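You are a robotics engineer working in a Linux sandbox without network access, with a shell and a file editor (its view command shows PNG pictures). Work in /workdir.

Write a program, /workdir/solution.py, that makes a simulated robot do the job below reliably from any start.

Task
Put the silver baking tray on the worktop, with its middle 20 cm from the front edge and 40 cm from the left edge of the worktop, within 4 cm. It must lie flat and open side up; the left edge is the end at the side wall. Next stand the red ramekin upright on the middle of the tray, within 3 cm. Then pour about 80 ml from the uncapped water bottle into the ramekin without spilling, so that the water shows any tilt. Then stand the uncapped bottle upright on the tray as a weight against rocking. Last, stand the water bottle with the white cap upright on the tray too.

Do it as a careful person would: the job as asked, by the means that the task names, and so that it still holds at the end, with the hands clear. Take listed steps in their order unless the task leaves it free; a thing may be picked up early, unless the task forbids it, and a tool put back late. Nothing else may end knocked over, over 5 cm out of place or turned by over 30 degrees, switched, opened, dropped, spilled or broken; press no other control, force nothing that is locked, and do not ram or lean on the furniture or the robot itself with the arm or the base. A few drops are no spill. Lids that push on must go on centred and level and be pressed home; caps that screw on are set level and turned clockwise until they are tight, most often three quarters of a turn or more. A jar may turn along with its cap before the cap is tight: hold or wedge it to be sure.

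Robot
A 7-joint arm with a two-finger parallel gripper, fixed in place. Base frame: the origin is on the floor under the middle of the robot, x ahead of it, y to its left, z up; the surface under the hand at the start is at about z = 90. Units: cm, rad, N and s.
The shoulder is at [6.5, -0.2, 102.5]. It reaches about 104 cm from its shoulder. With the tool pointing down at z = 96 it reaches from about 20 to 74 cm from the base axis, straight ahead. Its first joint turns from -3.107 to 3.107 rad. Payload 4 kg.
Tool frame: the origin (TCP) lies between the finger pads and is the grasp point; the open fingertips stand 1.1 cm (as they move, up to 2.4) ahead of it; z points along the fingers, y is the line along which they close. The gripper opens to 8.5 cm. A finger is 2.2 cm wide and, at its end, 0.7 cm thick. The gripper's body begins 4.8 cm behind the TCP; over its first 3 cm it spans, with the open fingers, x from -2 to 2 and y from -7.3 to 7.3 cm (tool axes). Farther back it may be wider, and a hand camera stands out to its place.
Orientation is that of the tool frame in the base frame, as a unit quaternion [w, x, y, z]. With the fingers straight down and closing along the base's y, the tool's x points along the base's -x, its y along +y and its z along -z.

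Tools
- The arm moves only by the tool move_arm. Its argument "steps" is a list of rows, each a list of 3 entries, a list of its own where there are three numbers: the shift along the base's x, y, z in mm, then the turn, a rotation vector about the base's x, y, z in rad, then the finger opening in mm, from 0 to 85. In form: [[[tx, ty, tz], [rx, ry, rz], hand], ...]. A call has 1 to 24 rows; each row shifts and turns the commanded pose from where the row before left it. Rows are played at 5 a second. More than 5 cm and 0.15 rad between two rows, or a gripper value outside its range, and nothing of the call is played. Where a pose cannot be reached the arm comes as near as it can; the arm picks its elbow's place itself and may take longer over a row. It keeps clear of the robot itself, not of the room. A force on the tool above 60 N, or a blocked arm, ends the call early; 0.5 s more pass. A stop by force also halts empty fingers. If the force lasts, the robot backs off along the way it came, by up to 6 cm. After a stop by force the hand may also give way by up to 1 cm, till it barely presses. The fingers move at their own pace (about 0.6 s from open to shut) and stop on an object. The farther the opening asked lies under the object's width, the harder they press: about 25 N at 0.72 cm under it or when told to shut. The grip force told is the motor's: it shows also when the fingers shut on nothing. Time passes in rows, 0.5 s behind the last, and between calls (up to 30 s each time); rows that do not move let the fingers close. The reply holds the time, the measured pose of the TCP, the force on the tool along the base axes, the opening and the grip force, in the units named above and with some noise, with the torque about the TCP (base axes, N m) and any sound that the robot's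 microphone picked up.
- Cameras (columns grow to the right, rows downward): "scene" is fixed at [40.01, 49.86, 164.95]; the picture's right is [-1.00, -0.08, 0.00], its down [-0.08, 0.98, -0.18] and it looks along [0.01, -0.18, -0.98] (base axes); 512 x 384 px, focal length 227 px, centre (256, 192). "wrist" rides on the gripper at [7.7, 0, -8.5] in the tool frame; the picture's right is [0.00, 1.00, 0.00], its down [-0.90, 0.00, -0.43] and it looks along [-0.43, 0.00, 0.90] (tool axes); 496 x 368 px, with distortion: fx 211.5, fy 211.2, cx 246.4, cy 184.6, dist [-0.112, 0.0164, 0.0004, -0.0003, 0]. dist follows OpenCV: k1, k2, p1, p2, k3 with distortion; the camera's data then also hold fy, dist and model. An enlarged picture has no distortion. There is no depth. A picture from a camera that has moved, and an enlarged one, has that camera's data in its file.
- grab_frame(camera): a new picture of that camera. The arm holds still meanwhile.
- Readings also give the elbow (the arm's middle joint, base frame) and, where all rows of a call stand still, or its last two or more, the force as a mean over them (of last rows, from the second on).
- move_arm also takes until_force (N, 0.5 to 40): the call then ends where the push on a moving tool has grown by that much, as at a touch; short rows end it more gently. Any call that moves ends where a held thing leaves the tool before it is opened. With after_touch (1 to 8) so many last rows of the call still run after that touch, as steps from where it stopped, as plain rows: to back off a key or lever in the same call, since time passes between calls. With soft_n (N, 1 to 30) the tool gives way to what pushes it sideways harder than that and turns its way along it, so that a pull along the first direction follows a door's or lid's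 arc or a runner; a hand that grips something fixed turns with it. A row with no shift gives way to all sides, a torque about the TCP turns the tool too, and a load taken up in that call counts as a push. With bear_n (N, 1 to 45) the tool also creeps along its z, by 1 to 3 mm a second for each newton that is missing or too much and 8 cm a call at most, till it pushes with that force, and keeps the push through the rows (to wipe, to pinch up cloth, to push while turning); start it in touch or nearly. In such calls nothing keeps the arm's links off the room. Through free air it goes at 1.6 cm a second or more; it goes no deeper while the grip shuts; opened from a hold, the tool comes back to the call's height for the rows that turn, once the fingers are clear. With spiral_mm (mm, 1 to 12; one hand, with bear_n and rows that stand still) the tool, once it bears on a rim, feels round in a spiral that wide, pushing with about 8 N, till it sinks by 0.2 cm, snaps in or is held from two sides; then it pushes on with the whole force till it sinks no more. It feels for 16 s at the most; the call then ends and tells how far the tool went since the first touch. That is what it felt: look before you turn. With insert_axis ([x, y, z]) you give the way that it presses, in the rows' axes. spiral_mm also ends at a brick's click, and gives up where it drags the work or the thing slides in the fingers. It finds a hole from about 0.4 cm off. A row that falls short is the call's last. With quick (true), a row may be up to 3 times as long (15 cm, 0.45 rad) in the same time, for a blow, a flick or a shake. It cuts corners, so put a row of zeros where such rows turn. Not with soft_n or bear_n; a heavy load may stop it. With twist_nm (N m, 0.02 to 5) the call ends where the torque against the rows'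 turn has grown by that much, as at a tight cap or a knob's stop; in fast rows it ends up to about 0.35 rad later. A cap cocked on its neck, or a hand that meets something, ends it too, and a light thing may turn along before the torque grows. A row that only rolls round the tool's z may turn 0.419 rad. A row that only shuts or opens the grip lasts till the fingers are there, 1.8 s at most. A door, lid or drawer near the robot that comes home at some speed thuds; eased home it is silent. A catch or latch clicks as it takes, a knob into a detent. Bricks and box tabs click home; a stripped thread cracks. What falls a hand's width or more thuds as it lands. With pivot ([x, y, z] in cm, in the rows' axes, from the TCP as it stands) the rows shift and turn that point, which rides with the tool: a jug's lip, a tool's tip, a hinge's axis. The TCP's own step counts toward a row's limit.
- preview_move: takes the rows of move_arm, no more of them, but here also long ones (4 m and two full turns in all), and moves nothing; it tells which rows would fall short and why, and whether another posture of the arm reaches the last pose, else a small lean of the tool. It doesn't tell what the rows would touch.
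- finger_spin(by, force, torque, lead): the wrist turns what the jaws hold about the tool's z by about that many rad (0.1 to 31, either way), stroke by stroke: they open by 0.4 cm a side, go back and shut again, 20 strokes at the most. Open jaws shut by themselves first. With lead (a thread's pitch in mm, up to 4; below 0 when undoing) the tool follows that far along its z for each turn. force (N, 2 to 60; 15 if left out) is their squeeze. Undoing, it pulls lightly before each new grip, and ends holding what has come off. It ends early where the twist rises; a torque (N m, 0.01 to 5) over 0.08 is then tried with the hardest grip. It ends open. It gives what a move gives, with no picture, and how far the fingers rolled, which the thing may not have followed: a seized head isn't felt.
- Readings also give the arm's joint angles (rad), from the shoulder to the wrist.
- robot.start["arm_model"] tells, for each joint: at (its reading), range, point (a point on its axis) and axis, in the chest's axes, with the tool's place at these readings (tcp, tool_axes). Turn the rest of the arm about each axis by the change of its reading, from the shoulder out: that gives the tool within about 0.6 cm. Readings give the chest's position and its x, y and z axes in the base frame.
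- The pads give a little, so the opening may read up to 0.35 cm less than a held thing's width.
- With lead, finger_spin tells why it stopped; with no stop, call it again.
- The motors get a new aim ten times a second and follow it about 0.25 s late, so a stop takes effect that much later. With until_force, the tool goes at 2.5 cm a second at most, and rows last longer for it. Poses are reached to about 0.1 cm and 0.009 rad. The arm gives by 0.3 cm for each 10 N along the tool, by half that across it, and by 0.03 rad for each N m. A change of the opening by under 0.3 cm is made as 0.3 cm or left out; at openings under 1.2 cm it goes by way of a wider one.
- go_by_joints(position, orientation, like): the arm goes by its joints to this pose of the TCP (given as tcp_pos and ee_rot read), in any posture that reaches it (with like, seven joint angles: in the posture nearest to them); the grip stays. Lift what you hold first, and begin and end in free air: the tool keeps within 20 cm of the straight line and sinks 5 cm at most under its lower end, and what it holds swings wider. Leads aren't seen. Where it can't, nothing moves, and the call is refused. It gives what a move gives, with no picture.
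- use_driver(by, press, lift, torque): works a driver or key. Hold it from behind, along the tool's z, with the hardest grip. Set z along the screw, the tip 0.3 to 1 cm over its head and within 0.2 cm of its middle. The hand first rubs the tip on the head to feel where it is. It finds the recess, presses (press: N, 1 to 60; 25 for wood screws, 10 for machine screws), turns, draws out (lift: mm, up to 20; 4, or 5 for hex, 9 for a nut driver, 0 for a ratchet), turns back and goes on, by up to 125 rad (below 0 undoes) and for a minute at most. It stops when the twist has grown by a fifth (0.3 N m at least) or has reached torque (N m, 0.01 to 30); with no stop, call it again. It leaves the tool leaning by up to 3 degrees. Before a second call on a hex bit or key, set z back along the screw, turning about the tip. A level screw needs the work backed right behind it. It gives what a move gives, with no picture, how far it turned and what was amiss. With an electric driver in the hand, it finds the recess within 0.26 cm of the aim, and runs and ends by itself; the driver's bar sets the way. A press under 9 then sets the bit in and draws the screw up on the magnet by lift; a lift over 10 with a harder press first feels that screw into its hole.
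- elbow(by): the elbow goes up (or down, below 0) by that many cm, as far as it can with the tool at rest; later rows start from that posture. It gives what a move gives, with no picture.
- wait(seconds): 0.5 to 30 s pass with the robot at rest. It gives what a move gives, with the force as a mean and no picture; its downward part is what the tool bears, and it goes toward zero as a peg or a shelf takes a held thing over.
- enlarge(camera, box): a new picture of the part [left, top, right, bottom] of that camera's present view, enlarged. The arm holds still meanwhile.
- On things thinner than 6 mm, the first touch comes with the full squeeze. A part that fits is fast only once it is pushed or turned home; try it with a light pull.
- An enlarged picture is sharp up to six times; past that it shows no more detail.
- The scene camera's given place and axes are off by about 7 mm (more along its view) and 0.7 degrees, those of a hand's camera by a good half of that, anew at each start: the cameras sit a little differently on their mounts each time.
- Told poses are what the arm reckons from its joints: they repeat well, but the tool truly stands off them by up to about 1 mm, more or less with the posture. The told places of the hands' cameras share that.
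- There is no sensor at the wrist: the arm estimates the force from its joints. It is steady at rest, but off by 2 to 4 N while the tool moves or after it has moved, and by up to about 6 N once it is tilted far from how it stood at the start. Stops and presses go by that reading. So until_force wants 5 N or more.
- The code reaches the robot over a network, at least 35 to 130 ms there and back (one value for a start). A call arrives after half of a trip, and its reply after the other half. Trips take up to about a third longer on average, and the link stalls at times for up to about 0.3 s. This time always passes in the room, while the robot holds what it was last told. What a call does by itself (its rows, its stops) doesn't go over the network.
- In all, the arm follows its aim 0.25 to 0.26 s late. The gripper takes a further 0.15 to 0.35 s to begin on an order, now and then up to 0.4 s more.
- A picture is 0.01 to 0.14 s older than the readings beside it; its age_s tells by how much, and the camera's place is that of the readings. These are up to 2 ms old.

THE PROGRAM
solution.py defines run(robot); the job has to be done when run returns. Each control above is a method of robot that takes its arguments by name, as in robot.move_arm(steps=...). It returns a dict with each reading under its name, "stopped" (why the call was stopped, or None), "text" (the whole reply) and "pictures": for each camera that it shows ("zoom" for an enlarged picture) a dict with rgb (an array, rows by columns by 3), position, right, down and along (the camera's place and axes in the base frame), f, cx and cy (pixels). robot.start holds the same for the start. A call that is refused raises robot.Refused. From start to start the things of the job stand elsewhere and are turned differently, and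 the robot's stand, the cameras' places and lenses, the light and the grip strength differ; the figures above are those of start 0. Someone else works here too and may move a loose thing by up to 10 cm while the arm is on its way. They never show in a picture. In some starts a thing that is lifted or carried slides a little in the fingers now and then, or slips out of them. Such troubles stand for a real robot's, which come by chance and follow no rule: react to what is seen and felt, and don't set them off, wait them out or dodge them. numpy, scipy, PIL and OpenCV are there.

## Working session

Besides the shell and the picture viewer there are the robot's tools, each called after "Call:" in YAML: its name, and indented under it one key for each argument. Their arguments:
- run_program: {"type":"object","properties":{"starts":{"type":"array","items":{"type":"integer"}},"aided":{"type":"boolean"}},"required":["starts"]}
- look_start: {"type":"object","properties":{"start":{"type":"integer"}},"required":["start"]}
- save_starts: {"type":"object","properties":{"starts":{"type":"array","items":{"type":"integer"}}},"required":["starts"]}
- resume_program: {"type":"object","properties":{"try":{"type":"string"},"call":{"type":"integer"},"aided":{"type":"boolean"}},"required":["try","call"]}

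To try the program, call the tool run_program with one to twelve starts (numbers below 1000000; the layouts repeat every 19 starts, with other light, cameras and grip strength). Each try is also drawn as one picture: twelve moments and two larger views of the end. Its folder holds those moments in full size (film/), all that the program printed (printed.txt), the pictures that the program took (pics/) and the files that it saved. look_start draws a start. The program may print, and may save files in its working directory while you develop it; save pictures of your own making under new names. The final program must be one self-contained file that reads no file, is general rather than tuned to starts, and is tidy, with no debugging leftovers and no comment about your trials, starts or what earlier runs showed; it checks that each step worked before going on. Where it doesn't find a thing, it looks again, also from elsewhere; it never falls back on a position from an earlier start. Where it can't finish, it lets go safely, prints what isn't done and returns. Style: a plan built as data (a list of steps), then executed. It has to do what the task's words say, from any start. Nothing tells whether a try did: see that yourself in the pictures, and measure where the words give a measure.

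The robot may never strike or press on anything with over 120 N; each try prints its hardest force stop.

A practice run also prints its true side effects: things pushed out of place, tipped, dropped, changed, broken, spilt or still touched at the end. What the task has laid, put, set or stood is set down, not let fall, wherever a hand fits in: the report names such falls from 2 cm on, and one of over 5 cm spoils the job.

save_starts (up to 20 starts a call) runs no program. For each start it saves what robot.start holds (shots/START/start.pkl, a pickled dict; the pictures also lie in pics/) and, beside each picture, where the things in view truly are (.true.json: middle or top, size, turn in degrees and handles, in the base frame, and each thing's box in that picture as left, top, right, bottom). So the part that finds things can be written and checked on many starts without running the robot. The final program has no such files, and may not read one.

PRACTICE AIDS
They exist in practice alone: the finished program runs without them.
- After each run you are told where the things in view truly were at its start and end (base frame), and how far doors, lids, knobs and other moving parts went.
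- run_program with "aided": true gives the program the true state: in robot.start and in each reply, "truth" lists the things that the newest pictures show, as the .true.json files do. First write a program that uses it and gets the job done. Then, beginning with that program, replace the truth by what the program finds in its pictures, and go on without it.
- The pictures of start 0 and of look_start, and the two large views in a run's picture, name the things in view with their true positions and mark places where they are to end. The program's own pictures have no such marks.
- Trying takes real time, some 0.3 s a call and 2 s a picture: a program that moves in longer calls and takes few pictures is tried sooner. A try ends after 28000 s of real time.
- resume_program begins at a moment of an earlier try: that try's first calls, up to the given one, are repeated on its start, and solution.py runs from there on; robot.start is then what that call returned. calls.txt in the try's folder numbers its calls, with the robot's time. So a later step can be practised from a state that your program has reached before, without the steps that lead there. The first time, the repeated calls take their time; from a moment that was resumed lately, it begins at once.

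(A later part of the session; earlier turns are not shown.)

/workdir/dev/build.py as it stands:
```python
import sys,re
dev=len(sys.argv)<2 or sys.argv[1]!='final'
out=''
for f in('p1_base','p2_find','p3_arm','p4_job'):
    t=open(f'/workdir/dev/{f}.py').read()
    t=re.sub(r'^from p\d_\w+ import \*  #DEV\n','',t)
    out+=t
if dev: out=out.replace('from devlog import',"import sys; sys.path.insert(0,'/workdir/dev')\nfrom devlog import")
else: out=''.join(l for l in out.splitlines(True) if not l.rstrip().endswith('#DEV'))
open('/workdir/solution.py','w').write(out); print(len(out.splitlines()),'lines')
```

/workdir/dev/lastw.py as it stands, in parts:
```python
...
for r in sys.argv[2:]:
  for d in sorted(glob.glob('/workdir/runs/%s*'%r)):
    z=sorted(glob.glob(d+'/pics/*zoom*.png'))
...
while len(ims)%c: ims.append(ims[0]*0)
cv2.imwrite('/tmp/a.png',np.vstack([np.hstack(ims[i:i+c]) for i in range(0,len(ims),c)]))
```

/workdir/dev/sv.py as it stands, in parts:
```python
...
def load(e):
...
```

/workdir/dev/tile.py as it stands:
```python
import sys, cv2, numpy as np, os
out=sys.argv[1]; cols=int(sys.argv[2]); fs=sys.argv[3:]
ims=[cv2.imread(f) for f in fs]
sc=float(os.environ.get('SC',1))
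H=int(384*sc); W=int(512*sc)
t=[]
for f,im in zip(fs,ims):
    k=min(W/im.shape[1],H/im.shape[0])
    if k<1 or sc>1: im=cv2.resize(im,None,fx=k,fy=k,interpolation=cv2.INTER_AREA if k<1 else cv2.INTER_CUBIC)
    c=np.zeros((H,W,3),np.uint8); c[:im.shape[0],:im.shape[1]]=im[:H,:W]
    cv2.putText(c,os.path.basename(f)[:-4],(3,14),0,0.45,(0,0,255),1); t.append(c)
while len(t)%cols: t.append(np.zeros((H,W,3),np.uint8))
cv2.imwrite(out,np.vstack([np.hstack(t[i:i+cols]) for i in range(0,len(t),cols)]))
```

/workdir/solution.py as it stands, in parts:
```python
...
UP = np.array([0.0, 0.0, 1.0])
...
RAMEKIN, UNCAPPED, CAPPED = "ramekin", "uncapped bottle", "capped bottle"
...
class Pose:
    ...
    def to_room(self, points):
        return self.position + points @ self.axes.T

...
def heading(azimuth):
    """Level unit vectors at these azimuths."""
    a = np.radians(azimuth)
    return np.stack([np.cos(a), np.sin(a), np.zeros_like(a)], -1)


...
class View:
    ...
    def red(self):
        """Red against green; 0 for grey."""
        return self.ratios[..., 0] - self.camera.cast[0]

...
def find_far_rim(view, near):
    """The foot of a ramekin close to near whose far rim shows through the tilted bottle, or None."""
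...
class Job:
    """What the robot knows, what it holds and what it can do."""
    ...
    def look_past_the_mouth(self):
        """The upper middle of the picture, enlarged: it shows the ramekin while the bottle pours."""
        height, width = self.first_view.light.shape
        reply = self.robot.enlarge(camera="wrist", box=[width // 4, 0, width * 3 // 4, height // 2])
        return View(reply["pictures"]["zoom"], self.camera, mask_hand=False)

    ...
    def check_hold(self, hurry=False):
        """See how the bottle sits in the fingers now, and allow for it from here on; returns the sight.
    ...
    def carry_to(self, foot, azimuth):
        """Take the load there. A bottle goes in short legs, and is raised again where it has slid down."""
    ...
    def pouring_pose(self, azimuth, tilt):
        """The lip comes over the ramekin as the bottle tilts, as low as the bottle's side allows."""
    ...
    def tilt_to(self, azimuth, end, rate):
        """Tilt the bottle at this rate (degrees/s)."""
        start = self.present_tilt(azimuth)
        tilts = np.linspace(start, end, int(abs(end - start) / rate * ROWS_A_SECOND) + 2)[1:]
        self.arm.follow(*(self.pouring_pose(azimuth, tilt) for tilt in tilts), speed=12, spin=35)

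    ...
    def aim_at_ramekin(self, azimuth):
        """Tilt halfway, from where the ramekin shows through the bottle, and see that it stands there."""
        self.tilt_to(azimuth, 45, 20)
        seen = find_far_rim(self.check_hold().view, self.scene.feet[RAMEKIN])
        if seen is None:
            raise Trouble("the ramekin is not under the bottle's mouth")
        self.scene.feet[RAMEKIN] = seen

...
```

View /workdir/runs/049_start999999/film.png

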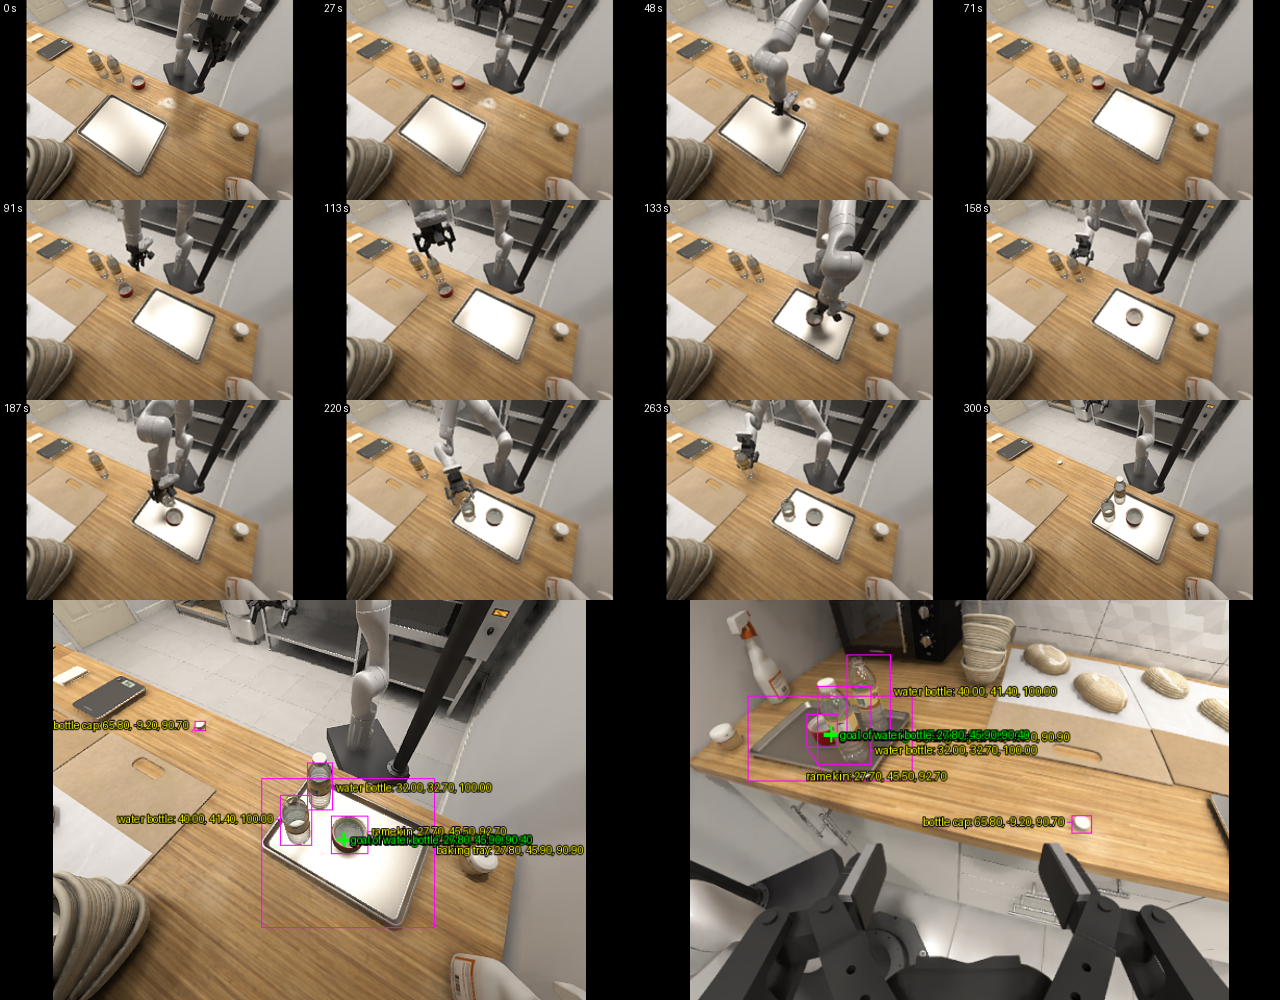

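```bash
cd /workdir && cp solution.py dev/solution_final_1135.py; cat > dev/endv.py <<'EOF'
import glob,cv2,numpy as np,sys,json
# the tray in the last view from above of each run
ims=[]
for r in sys.argv[2:]:
  for d in sorted(glob.glob('/workdir/runs/%s*'%r)):
    f=sorted(glob.glob(d+'/pics/*wrist.png'))
    best=None
    for p in f[::-1][:4]:
        j=json.load(open(p[:-4]+'.json'))
        if j['along'][2]<-.9: best=p; break
    im=cv2.imread(best); h,w=im.shape[:2]
    hsv=im.astype(int); red=(hsv[...,2]>2*hsv[...,1]+10)&(hsv[...,2]>50); red[:, :40]=0; red[:60]=0
    y,x=np.median(np.argwhere(red),0).astype(int)
    c=cv2.getRectSubPix(im,(180,150),(float(x+35),float(y+5)))
    c=cv2.resize(c,None,fx=2.2,fy=2.2,interpolation=cv2.INTER_CUBIC); cv2.putText(c,d.split('/')[-1],(4,18),0,.6,(0,255,255),2); ims.append(c)
c=int(sys.argv[1])
while len(ims)%c: ims.append(ims[0]*0)
cv2.imwrite('/tmp/a.png',np.vstack([np.hstack(ims[i:i+c]) for i in range(0,len(ims),c)]))
EOF
python3 dev/endv.py 4 049
```

```text
(no output)
```

View /tmp/a.png

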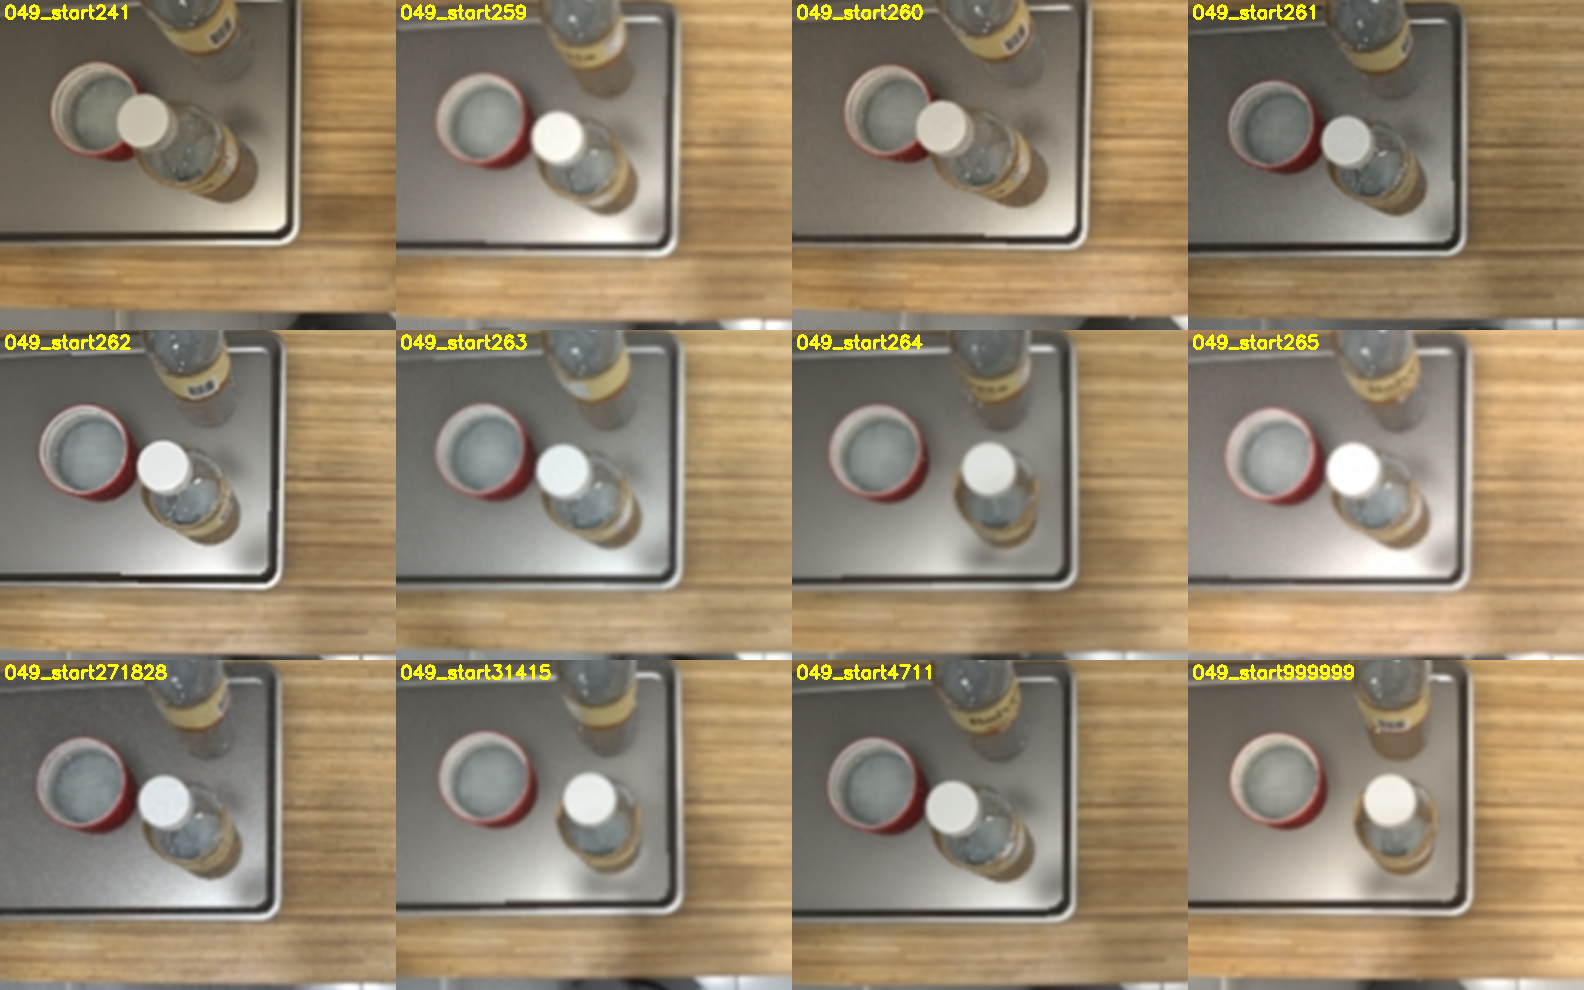

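Call:
run_program:
  starts: [266,267,268,269,270,271,272,273,275,277,123457,654321]

```text
start 266: the program ran to its end; ended at 285 s after 184 calls; force stops 0; side effects: none; picture: runs/050_start266/film.png
truly, at the start (base frame, cm): baking tray middle [46.7, 53.7, 90.9], turned -45.0 degrees; worktop end top [28.3, 60.8, 90.0], turned -45.0 degrees; ramekin middle [39.4, 33.2, 92.3], turned -135.0 degrees; baking sheet top [46.7, 53.7, 90.4], turned -45.0 degrees; water bottle middle [49.5, 9.5, 99.6], turned 172.0 degrees; water bottle middle [64.8, 12.0, 99.6], turned 117.0 degrees; dial middle [-4.2, 70.7, 94.8], turned to 0.0 degrees (shut 0.0, open 355.0); kitchen timer middle [-4.2, 70.7, 91.7], turned -30.0 degrees
truly, at the end (base frame, cm): baking tray middle [24.0, 56.5, 90.9], turned -45.0 degrees; worktop end top [28.3, 60.8, 90.0], turned -45.0 degrees; ramekin middle [23.9, 56.2, 92.7], turned -132.0 degrees; baking sheet top [24.0, 56.5, 90.4], turned -45.0 degrees; water bottle middle [36.4, 52.1, 100.0], turned -151.0 degrees; water bottle middle [28.3, 43.5, 100.0], turned 164.0 degrees; bottle cap middle [62.2, 1.4, 90.7], turned -45.0 degrees
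truly, parts that move: dial turns from 0 (shut) to 355 (open) degrees: 0 at the start, 0 to 0 on the way, 0 at the end; top tool unit drawer slides from 0 (shut) to 475 (open) mm: 0 at the start, 0 to 0 on the way, 0 at the end; microwave timer dial turns from 0 (shut) to 300 (open) degrees: 0 at the start, 0 to 0 on the way, 0 at the end
Could not yet stand the ramekin on the middle of the tray: the ramekin is no longer where it was
The ramekin holds about 85 ml

start 267: the program ran to its end; ended at 391 s after 231 calls; force stops 0; side effects: none; picture: runs/050_start267/film.png
truly, at the start (base frame, cm): baking tray middle [49.7, 46.2, 90.9], turned 135.0 degrees; worktop end top [28.3, 53.7, 90.0], turned -45.0 degrees; ramekin middle [36.3, 18.1, 92.3], turned -132.0 degrees; baking sheet top [49.7, 46.2, 90.4], turned 135.0 degrees; water bottle middle [47.6, 12.2, 99.6], turned 137.0 degrees; water bottle middle [60.4, 7.4, 99.6], turned 64.0 degrees; dial middle [-4.2, 63.6, 94.8], turned to 0.0 degrees (shut 0.0, open 355.0); kitchen timer middle [-4.2, 63.6, 91.7], turned -30.0 degrees
truly, at the end (base frame, cm): baking tray middle [23.7, 50.0, 90.9], turned 135.0 degrees; worktop end top [28.3, 53.7, 90.0], turned -45.0 degrees; ramekin middle [23.6, 49.8, 92.7], turned -133.0 degrees; baking sheet top [23.7, 50.0, 90.4], turned 135.0 degrees; water bottle middle [36.0, 45.9, 100.0], turned 156.0 degrees; water bottle middle [27.9, 36.9, 100.0], turned 117.0 degrees; bottle cap middle [62.2, -5.7, 90.7], turned -45.0 degrees
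truly, parts that move: dial turns from 0 (shut) to 355 (open) degrees: 0 at the start, 0 to 0 on the way, 0 at the end; top tool unit drawer slides from 0 (shut) to 475 (open) mm: 0 at the start, 0 to 0 on the way, 0 at the end; microwave timer dial turns from 0 (shut) to 300 (open) degrees: 0 at the start, 0 to 0 on the way, 0 at the end; microwave power dial turns from 0 (shut) to 180 (open) degrees: 180 at the start, 180 to 180 on the way, 180 at the end
Could not yet stand the ramekin on the middle of the tray: the ramekin is no longer where it was
Could not yet pour 80 ml into the ramekin: the bottle has slid too far to pour from it
The ramekin holds about 81 ml

start 268: the program ran to its end; ended at 276 s after 170 calls; force stops 0; side effects: none; picture: runs/050_start268/film.png
truly, at the start (base frame, cm): baking tray middle [43.1, 43.1, 90.9], turned -45.0 degrees; worktop end top [24.7, 50.2, 90.0], turned -45.0 degrees; ramekin middle [39.3, 16.7, 92.3], turned 147.0 degrees; baking sheet top [43.1, 43.1, 90.4], turned -45.0 degrees; water bottle middle [43.2, 4.3, 99.6], turned -115.0 degrees; water bottle middle [56.2, 5.7, 99.6], turned 23.0 degrees; bottle cap middle [56.2, 5.7, 108.9], turned 23.0 degrees
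truly, at the end (base frame, cm): baking tray middle [20.7, 45.7, 90.9], turned -45.0 degrees; ramekin middle [20.7, 45.2, 92.7], turned 149.0 degrees; water bottle middle [33.2, 41.4, 100.0], turned -76.0 degrees; water bottle middle [25.1, 32.5, 100.0], turned 76.0 degrees; bottle cap middle [58.7, -9.2, 90.7], turned -45.0 degrees
truly, parts that move: dial turns from 0 (shut) to 355 (open) degrees: 0 at the start, 0 to 0 on the way, 0 at the end; top tool unit drawer slides from 0 (shut) to 475 (open) mm: 0 at the start, 0 to 0 on the way, 0 at the end; microwave timer dial turns from 0 (shut) to 300 (open) degrees: 0 at the start, 0 to 0 on the way, 0 at the end; second tool unit drawer slides from 0 (shut) to 475 (open) mm: 0 at the start, 0 to 0 on the way, 0 at the end
The ramekin holds about 81 ml

start 269: the program ran to its end; ended at 319 s after 197 calls; force stops 0; side effects: none; picture: runs/050_start269/film.png
truly, at the start (base frame, cm): baking tray middle [47.9, 48.2, 90.9], turned 134.0 degrees; worktop end top [28.3, 53.8, 90.0], turned -45.0 degrees; ramekin middle [36.3, 18.7, 92.3], turned 39.0 degrees; baking sheet top [47.9, 48.2, 90.4], turned 134.0 degrees; water bottle middle [46.7, 14.2, 99.6], turned -45.0 degrees; water bottle middle [53.7, 18.7, 99.6], turned -42.0 degrees; bottle cap middle [53.7, 18.7, 108.9], turned -42.0 degrees
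truly, at the end (base frame, cm): baking tray middle [24.0, 49.6, 90.9], turned 135.0 degrees; worktop end top [28.3, 53.8, 90.0], turned -45.0 degrees; ramekin middle [24.2, 49.4, 92.7], turned 38.0 degrees; baking sheet top [24.0, 49.6, 90.4], turned 135.0 degrees; water bottle middle [36.5, 45.4, 100.0], turned -31.0 degrees; water bottle middle [28.2, 36.7, 100.0], turned 0.0 degrees; bottle cap middle [62.2, -5.6, 90.7], turned -45.0 degrees
truly, parts that move: dial turns from 0 (shut) to 355 (open) degrees: 0 at the start, 0 to 0 on the way, 0 at the end; spray bottle trigger turns from 0 (shut) to 20 (open) degrees: -0 at the start, -0 to -0 on the way, -0 at the end; top tool unit drawer slides from 0 (shut) to 475 (open) mm: 0 at the start, 0 to 0 on the way, 0 at the end; microwave timer dial turns from 0 (shut) to 300 (open) degrees: 0 at the start, 0 to 0 on the way, 0 at the end
Could not yet pour 80 ml into the ramekin: the uncapped bottle slid in the fingers as it was lifted
The ramekin holds about 88 ml

start 270: the program ran to its end; ended at 253 s after 166 calls; force stops 0; side effects: none; picture: runs/050_start270/film.png
truly, at the start (base frame, cm): baking tray middle [50.2, 50.2, 90.9], turned -45.0 degrees; worktop end top [31.8, 57.3, 90.0], turned -45.0 degrees; ramekin middle [41.7, 25.9, 92.3], turned -79.0 degrees; baking sheet top [50.2, 50.2, 90.4], turned -45.0 degrees; water bottle middle [51.2, 15.3, 99.6], turned 170.0 degrees; water bottle middle [63.9, 18.3, 99.6], turned 14.0 degrees; bottle cap middle [63.9, 18.3, 108.9], turned 14.0 degrees; bottle cap middle [65.8, -2.1, 90.7], turned -45.0 degrees
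truly, at the end (base frame, cm): baking tray middle [27.4, 53.3, 90.9], turned -45.0 degrees; worktop end top [31.8, 57.3, 90.0], turned -45.0 degrees; ramekin middle [27.1, 53.2, 92.7], turned -79.0 degrees; baking sheet top [27.4, 53.3, 90.4], turned -45.0 degrees; water bottle middle [39.7, 49.2, 100.0], turned -163.0 degrees; water bottle middle [31.4, 40.5, 100.0], turned 50.0 degrees; bottle cap middle [65.8, -2.1, 90.7], turned -45.0 degrees
truly, parts that move: dial turns from 0 (shut) to 355 (open) degrees: 0 at the start, 0 to 0 on the way, 0 at the end; top tool unit drawer slides from 0 (shut) to 475 (open) mm: 0 at the start, 0 to 0 on the way, 0 at the end; microwave timer dial turns from 0 (shut) to 300 (open) degrees: 0 at the start, 0 to 0 on the way, 0 at the end; microwave power dial turns from 0 (shut) to 180 (open) degrees: 180 at the start, 180 to 180 on the way, 180 at the end
The ramekin holds about 80 ml

start 271: the program ran to its end; ended at 278 s after 174 calls; force stops 0; side effects: none; picture: runs/050_start271/film.png
truly, at the start (base frame, cm): baking tray middle [46.6, 53.8, 90.9], turned -45.0 degrees; worktop end top [28.3, 60.8, 90.0], turned -45.0 degrees; ramekin middle [35.1, 26.8, 92.3], turned 4.0 degrees; baking sheet top [46.6, 53.8, 90.4], turned -45.0 degrees; water bottle middle [48.6, 13.2, 99.6], turned -125.0 degrees; water bottle middle [69.5, 14.0, 99.6], turned -53.0 degrees
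truly, at the end (base frame, cm): baking tray middle [24.2, 56.3, 90.9], turned -45.0 degrees; worktop end top [28.3, 60.8, 90.0], turned -45.0 degrees; ramekin middle [24.3, 55.8, 92.7], turned 7.0 degrees; baking sheet top [24.2, 56.3, 90.4], turned -45.0 degrees; water bottle middle [36.7, 51.8, 100.0], turned -86.0 degrees; water bottle middle [28.8, 43.0, 100.0], turned -8.0 degrees; bottle cap middle [62.2, 1.4, 90.7], turned -45.0 degrees
truly, parts that move: dial turns from 0 (shut) to 355 (open) degrees: 0 at the start, 0 to 0 on the way, 0 at the end; top tool unit drawer slides from 0 (shut) to 475 (open) mm: 0 at the start, 0 to 0 on the way, 0 at the end; microwave timer dial turns from 0 (shut) to 300 (open) degrees: 0 at the start, 0 to 0 on the way, 0 at the end
The ramekin holds about 77 ml

start 272: the program ran to its end; ended at 268 s after 166 calls; force stops 0; side effects: none; picture: runs/050_start272/film.png
truly, at the start (base frame, cm): baking tray middle [46.7, 46.7, 90.9], turned -45.0 degrees; worktop end top [28.3, 53.8, 90.0], turned -45.0 degrees; ramekin middle [38.1, 25.4, 92.3], turned 130.0 degrees; baking sheet top [46.7, 46.7, 90.4], turned -45.0 degrees; water bottle middle [45.1, 7.9, 99.6], turned 110.0 degrees; water bottle middle [61.3, 4.1, 99.6], turned 144.0 degrees
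truly, at the end (base frame, cm): baking tray middle [24.2, 49.3, 90.9], turned -45.0 degrees; worktop end top [28.3, 53.8, 90.0], turned -45.0 degrees; ramekin middle [23.9, 49.1, 92.7], turned 129.0 degrees; baking sheet top [24.2, 49.3, 90.4], turned -45.0 degrees; water bottle middle [36.5, 45.2, 100.0], turned 145.0 degrees; water bottle middle [28.3, 36.3, 100.0], turned -164.0 degrees; bottle cap middle [62.2, -5.6, 90.7], turned -45.0 degrees
truly, parts that move: dial turns from 0 (shut) to 355 (open) degrees: 0 at the start, 0 to 0 on the way, 0 at the end; top tool unit drawer slides from 0 (shut) to 475 (open) mm: 0 at the start, 0 to 0 on the way, 0 at the end; microwave timer dial turns from 0 (shut) to 300 (open) degrees: 0 at the start, 0 to 0 on the way, 0 at the end; second tool unit drawer slides from 0 (shut) to 475 (open) mm: 0 at the start, 0 to 0 on the way, 0 at the end
The ramekin holds about 82 ml

start 273: the program ran to its end; ended at 265 s after 171 calls; force stops 0; side effects: none; picture: runs/050_start273/film.png
truly, at the start (base frame, cm): baking tray middle [50.2, 50.2, 90.9], turned -45.0 degrees; worktop end top [31.8, 57.3, 90.0], turned -45.0 degrees; ramekin middle [41.1, 19.5, 92.3], turned 119.0 degrees; baking sheet top [50.2, 50.2, 90.4], turned -45.0 degrees; water bottle middle [50.2, 8.2, 99.6], turned -9.0 degrees; water bottle middle [67.1, 11.1, 99.6], turned -3.0 degrees; bottle cap middle [67.1, 11.1, 108.9], turned -3.0 degrees; bottle cap middle [65.8, -2.1, 90.7], turned -45.0 degrees
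truly, at the end (base frame, cm): baking tray middle [27.7, 53.0, 90.9], turned -44.0 degrees; worktop end top [31.8, 57.3, 90.0], turned -45.0 degrees; ramekin middle [27.5, 52.7, 92.7], turned 121.0 degrees; baking sheet top [27.7, 53.0, 90.4], turned -44.0 degrees; water bottle middle [40.1, 48.9, 100.0], turned 27.0 degrees; water bottle middle [32.2, 40.0, 100.0], turned 38.0 degrees; bottle cap middle [65.8, -2.1, 90.7], turned -45.0 degrees
truly, parts that move: dial turns from 0 (shut) to 355 (open) degrees: 0 at the start, 0 to 0 on the way, 0 at the end; top tool unit drawer slides from 0 (shut) to 475 (open) mm: 0 at the start, 0 to 0 on the way, 0 at the end; microwave timer dial turns from 0 (shut) to 300 (open) degrees: 0 at the start, 0 to 0 on the way, 0 at the end; microwave power dial turns from 0 (shut) to 180 (open) degrees: 180 at the start, 180 to 180 on the way, 180 at the end
The ramekin holds about 79 ml

start 275: the program ran to its end; ended at 340 s after 231 calls; force stops 0; side effects: none; picture: runs/050_start275/film.png
truly, at the start (base frame, cm): baking tray middle [46.7, 46.7, 90.9], turned -45.0 degrees; worktop end top [28.3, 53.8, 90.0], turned -45.0 degrees; ramekin middle [34.3, 22.1, 92.3], turned -103.0 degrees; baking sheet top [46.7, 46.7, 90.4], turned -45.0 degrees; water bottle middle [48.9, 7.1, 99.6], turned -180.0 degrees; water bottle middle [67.6, 3.3, 99.6], turned 178.0 degrees
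truly, at the end (base frame, cm): baking tray middle [24.4, 49.5, 90.9], turned -46.0 degrees; worktop end top [28.3, 53.8, 90.0], turned -45.0 degrees; ramekin middle [24.3, 49.1, 92.7], turned -106.0 degrees; baking sheet top [24.4, 49.5, 90.4], turned -46.0 degrees; water bottle middle [36.9, 45.4, 100.0], turned -135.0 degrees; water bottle middle [28.4, 36.8, 100.0], turned -123.0 degrees; bottle cap middle [62.2, -5.6, 90.7], turned -45.0 degrees
truly, parts that move: dial turns from 0 (shut) to 355 (open) degrees: 0 at the start, 0 to 0 on the way, 0 at the end; top tool unit drawer slides from 0 (shut) to 475 (open) mm: 0 at the start, 0 to 0 on the way, 0 at the end; microwave timer dial turns from 0 (shut) to 300 (open) degrees: 0 at the start, 0 to 0 on the way, 0 at the end
Could not yet pour 80 ml into the ramekin: the ramekin is not under the bottle's mouth
The ramekin holds about 82 ml

start 277: the program ran to its end; ended at 289 s after 171 calls; force stops 0; side effects: none; picture: runs/050_start277/film.png
truly, at the start (base frame, cm): baking tray middle [50.2, 43.2, 90.9], turned -45.0 degrees; worktop end top [31.8, 50.2, 90.0], turned -45.0 degrees; ramekin middle [38.0, 19.9, 92.3], turned 146.0 degrees; baking sheet top [50.2, 43.2, 90.4], turned -45.0 degrees; water bottle middle [46.0, 9.5, 99.6], turned 20.0 degrees; water bottle middle [59.9, 4.5, 99.6], turned 62.0 degrees; bottle cap middle [59.9, 4.5, 108.9], turned 62.0 degrees; bottle cap middle [65.8, -9.2, 90.7], turned -45.0 degrees
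truly, at the end (base frame, cm): baking tray middle [27.7, 46.1, 90.9], turned -45.0 degrees; worktop end top [31.8, 50.2, 90.0], turned -45.0 degrees; ramekin middle [28.0, 45.7, 92.7], turned 143.0 degrees; baking sheet top [27.7, 46.1, 90.4], turned -45.0 degrees; water bottle middle [40.5, 42.2, 100.0], turned 46.0 degrees; water bottle middle [32.3, 33.4, 100.0], turned 110.0 degrees; bottle cap middle [65.8, -9.2, 90.7], turned -45.0 degrees
truly, parts that move: dial turns from 0 (shut) to 355 (open) degrees: 0 at the start, 0 to 0 on the way, 0 at the end; top tool unit drawer slides from 0 (shut) to 475 (open) mm: 0 at the start, 0 to 0 on the way, 0 at the end; microwave timer dial turns from 0 (shut) to 300 (open) degrees: 0 at the start, 0 to 0 on the way, 0 at the end; microwave power dial turns from 0 (shut) to 180 (open) degrees: 180 at the start, 180 to 180 on the way, 180 at the end; second tool unit drawer slides from 0 (shut) to 475 (open) mm: 0 at the start, 0 to 0 on the way, 0 at the end
The ramekin holds about 78 ml

start 123457: the program ran to its end; ended at 271 s after 166 calls; force stops 0; side effects: none; picture: runs/050_start123457/film.png
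truly, at the start (base frame, cm): baking tray middle [50.2, 50.2, 90.9], turned -45.0 degrees; worktop end top [31.8, 57.3, 90.0], turned -45.0 degrees; ramekin middle [38.9, 23.8, 92.3], turned 14.0 degrees; baking sheet top [50.2, 50.2, 90.4], turned -45.0 degrees; water bottle middle [46.8, 16.0, 99.6], turned 126.0 degrees; water bottle middle [61.8, 21.1, 99.6], turned -45.0 degrees; bottle cap middle [61.8, 21.1, 108.9], turned -45.0 degrees
truly, at the end (base frame, cm): baking tray middle [27.6, 53.1, 90.9], turned -45.0 degrees; worktop end top [31.8, 57.3, 90.0], turned -45.0 degrees; ramekin middle [27.5, 52.7, 92.7], turned 16.0 degrees; baking sheet top [27.6, 53.1, 90.4], turned -45.0 degrees; water bottle middle [39.9, 48.9, 100.0], turned 151.0 degrees; water bottle middle [32.1, 40.1, 100.0], turned -12.0 degrees; bottle cap middle [65.8, -2.1, 90.7], turned -45.0 degrees
truly, parts that move: dial turns from 0 (shut) to 355 (open) degrees: 0 at the start, 0 to 0 on the way, 0 at the end; top tool unit drawer slides from 0 (shut) to 475 (open) mm: 0 at the start, 0 to 0 on the way, 0 at the end; microwave timer dial turns from 0 (shut) to 300 (open) degrees: 0 at the start, 0 to 0 on the way, 0 at the end
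The ramekin holds about 79 ml

start 654321: the program ran to its end; ended at 267 s after 173 calls; force stops 0; side effects: none; picture: runs/050_start654321/film.png
truly, at the start (base frame, cm): baking tray middle [46.7, 46.7, 90.9], turned -45.0 degrees; worktop end top [28.3, 53.8, 90.0], turned -45.0 degrees; ramekin middle [34.2, 19.8, 92.3], turned 101.0 degrees; baking sheet top [46.7, 46.7, 90.4], turned -45.0 degrees; water bottle middle [48.6, 17.3, 99.6], turned -23.0 degrees; water bottle middle [64.1, 5.0, 99.6], turned -134.0 degrees; bottle cap middle [64.1, 5.0, 108.9], turned -134.0 degrees
truly, at the end (base frame, cm): baking tray middle [24.0, 49.3, 90.9], turned -45.0 degrees; worktop end top [28.3, 53.8, 90.0], turned -45.0 degrees; ramekin middle [23.9, 48.9, 92.7], turned 99.0 degrees; baking sheet top [24.0, 49.3, 90.4], turned -45.0 degrees; water bottle middle [36.3, 45.0, 100.0], turned 2.0 degrees; water bottle middle [28.0, 36.2, 100.0], turned -78.0 degrees; bottle cap middle [62.2, -5.6, 90.7], turned -45.0 degrees
truly, parts that move: dial turns from 0 (shut) to 355 (open) degrees: 0 at the start, 0 to 0 on the way, 0 at the end; top tool unit drawer slides from 0 (shut) to 475 (open) mm: 0 at the start, 0 to 0 on the way, 0 at the end
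The ramekin holds about 77 ml
```

```bash
cd /workdir && python3 dev/endv.py 4 050 && cp /tmp/a.png /tmp/end.png; python3 - <<'EOF'
import glob,json,subprocess,os
import numpy as np
for s in ('275','267'):
    out=[]
    for p in sorted(glob.glob(f'/workdir/runs/050_start{s}/pics/*wrist.png')):
        j=json.load(open(p[:-4]+'.json')); out.append('%s:%.0f/%.0f'%(os.path.basename(p)[:3],j['position'][2],np.degrees(np.arcsin(-j['along'][2]))))
    print(s,' '.join(out))
EOF
```

```text
275 000:129/64 004:129/54 007:138/90 009:133/84 012:138/90 015:129/54 018:125/64 034:138/89 037:129/53 040:126/64 042:111/65 044:107/65 049:103/65 061:138/90 064:129/53 066:128/57 068:110/41 071:109/41 073:109/41 075:109/41 077:109/41 079:109/41 084:109/40 086:113/40 089:113/40 091:113/40 093:113/40 095:113/40 097:113/40 100:113/40 102:113/40 104:112/85 110:113/40 112:113/40 114:113/40 117:112/40 119:113/40 121:113/40 129:138/90 131:129/54 134:128/58 136:110/40 138:109/41 140:109/41 142:109/40 144:109/40 146:109/41 151:109/41 153:113/41 155:113/41 157:113/40 159:113/41 162:113/40 164:113/40 166:113/40 168:113/40 170:112/85 172:108/74 175:106/65 178:106/64 181:106/63 184:106/62 187:106/61 190:106/60 193:106/60 196:106/59 199:106/59 206:112/41 208:113/40 210:113/40 217:138/90 220:129/54 222:128/58 224:110/40 226:109/40 228:109/41 230:109/41 232:109/41 234:109/40 241:109/40 243:113/41 245:113/40 248:113/40 250:113/40 252:113/40 254:113/39 256:113/39 263:138/90 265:129/54
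267 000:124/65 004:129/53 007:138/90 009:133/83 012:138/90 015:129/54 018:125/64 034:138/90 037:129/54 040:126/65 042:111/64 044:107/64 051:138/89 054:129/53 057:125/65 059:111/64 061:107/64 066:102/65 078:138/89 081:129/54 083:128/57 085:110/41 087:109/41 090:109/41 092:109/41 094:109/40 096:109/41 099:109/40 101:113/40 103:113/40 106:115/41 108:118/51 110:119/62 113:118/51 115:118/53 118:118/53 120:118/53 122:118/54 125:118/53 127:118/52 129:118/52 137:138/90 139:129/54 141:128/58 144:110/40 146:109/41 148:109/40 150:109/41 152:109/40 154:109/41 159:109/41 161:113/40 163:113/41 165:113/40 167:113/41 169:113/41 171:113/41 174:112/86 176:108/74 178:106/64 181:106/63 184:106/62 187:106/61 190:106/61 193:106/60 196:106/59 199:105/59 202:106/58 209:112/41 211:113/44 213:114/47 215:114/47 222:138/89 225:129/53 227:128/58 229:110/40 231:109/41 233:109/41 235:109/41 237:109/41 239:109/40 244:109/40 246:113/40 248:113/40 250:113/40 252:113/40 254:113/40 256:113/40 258:113/40 265:138/90 268:129/54
```

View /tmp/end.png

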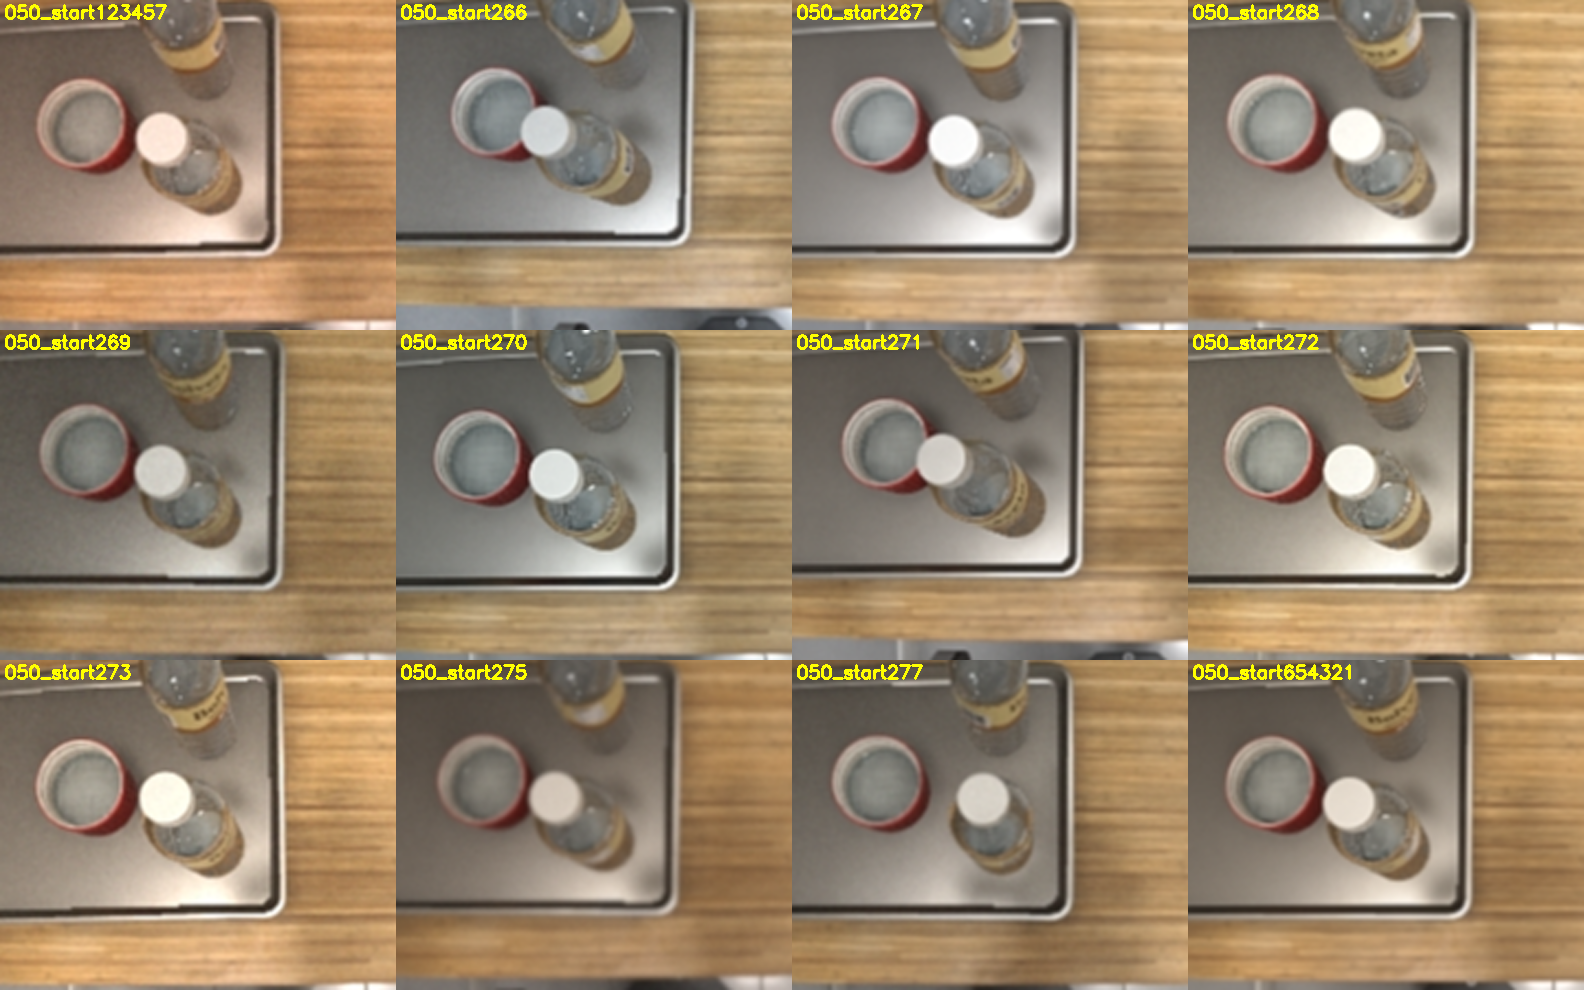

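```bash
cd /workdir && P=runs/050_start275/pics; Q=runs/050_start267/pics; SC=0.95 python3 dev/tile.py /tmp/a.png 3 $P/104_wrist.png $P/170_wrist.png $Q/174_wrist.png $Q/106_wrist.png $Q/110_wrist.png $Q/120_wrist.png; grep -h " ramekin \[\| ramekin None" runs/04[0-8]*/log.txt | awk '{print $NF}' | sort -n | head -8 | tr '\n' ' '
```

```text
] ] ] ] ] ] ] 0.34437935353863347 
```

View /tmp/a.png

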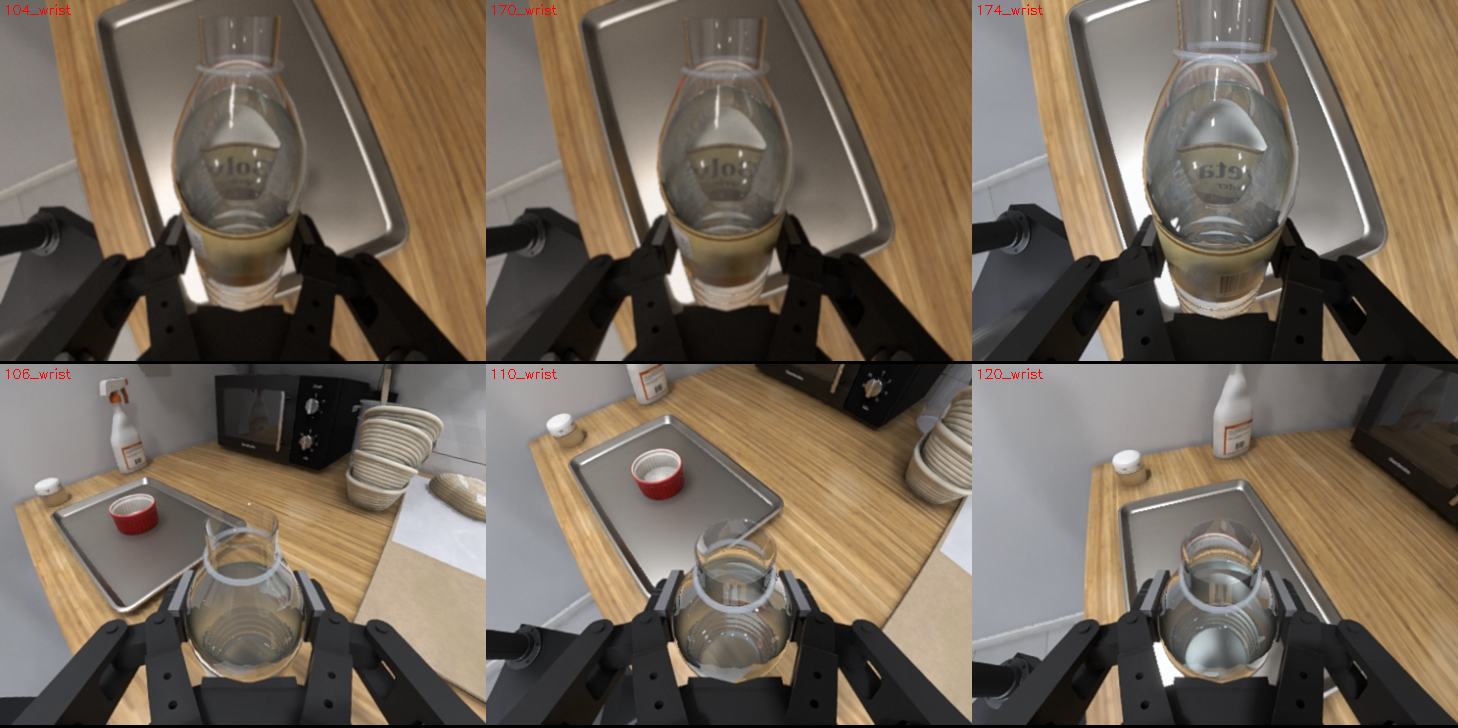

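```bash
cd /workdir; grep -H -E "^ +[0-9]+ +[0-9]+   ramekin (\[|None)" runs/0{39,4[0-8]}*/log.txt | awk '{print $NF, $1}' | sort -n | head -10 | sed 's|/log.txt:||;s|runs/||' | tr '\n' ';'; echo; cat dev/viz.py | head -30; cat dev/pics.py
```

```text
0.40 040_start214;0.40 046_start214;0.40 048_start249;0.41 047_start244;0.44 047_start243;0.45 047_start237;0.49 048_start248;0.50 045_start224;0.52 043_start202;0.52 045_start228;
import numpy as np, cv2, json
def load(f):
    p=json.load(open(f[:-4]+'.json')); p={k:(np.array(v) if isinstance(v,list) else v) for k,v in p.items()}
    p['rgb']=cv2.imread(f)[:,:,::-1].copy(); return p
def proj(p,P):
    d=np.asarray(P,float)-p['position']; z=d@p['along']; x=d@p['right']/z; y=d@p['down']/z
    if 'dist' in p:
        k1,k2,p1,p2,_=p['dist']; r2=x*x+y*y; k=1+k1*r2+k2*r2*r2
        x,y=x*k+2*p1*x*y+p2*(r2+2*x*x),y*k+p1*(r2+2*y*y)+2*p2*x*y
    return np.stack([p['cx']+p['f']*x,p['cy']+p.get('fy',p['f'])*y],-1)
def samp(p,P,img=None):
    uv=proj(p,P).astype(np.float32)-0.5
    return cv2.remap(p['rgb'] if img is None else img,uv[...,0],uv[...,1],cv2.INTER_CUBIC)
import glob,re,numpy as np
def wrists(run):
    """call number -> picture file, for grab_frame calls"""
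    calls=[int(l.split()[0]) for l in open(run+'/calls.txt') if 'grab_frame' in l]
    fs=sorted(glob.glob(run+'/pics/*_wrist.png'))[1:]
    assert len(calls)==len(fs),(len(calls),len(fs))
    return dict(zip(calls,fs))
```

```bash
cd /workdir && python3 dev/build.py && cat > dev/x_rim.py <<'EOF'


class _End(Exception): pass
def _aim(self, azimuth):
    import pickle
    real = self.scene.feet[RAMEKIN].copy(); out = []
    for name, shift in (('true', 0 * UP), ('short', -6 * heading(azimuth)), ('side', 10 * heading(azimuth - 90))):
        self.scene.feet[RAMEKIN] = real + shift
        self.tilt_to(azimuth, 0, 20) if name == 'true' else self.carry_to(self.pouring_pose(azimuth, 0).to_room(self.load.foot), azimuth)
        self.tilt_to(azimuth, 45, 20)
        res = []
        for view in (self.check_hold().view, self.look_past_the_mouth()):
            seen = find_far_rim(view, real + shift); res.append('%.2f %s' % (find_far_rim.dbg, None if seen is None else (seen - real - shift)[:2].round(2)))
            out.append((name, view, real + shift))
        print(name, *res)
        self.tilt_to(azimuth, 0, 20)
    pickle.dump([(n, v.__dict__ | dict(told=(v.told.position, v.told.axes), camera=(v.camera.error, v.camera.cast)), p) for n, v, p in out], open('rim.pkl', 'wb'))
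    raise _End
Job.aim_at_ramekin = _aim
Job.tilt_to_plain = Job.tilt_to
_run = run
def run(robot):
    try: _run(robot)
    except Exception as e: print('end', type(e).__name__, e)
Job.pour_once = lambda self, azimuth: self.aim_at_ramekin(azimuth)
EOF
cat dev/x_rim.py >> solution.py
```

```text
1564 lines
```

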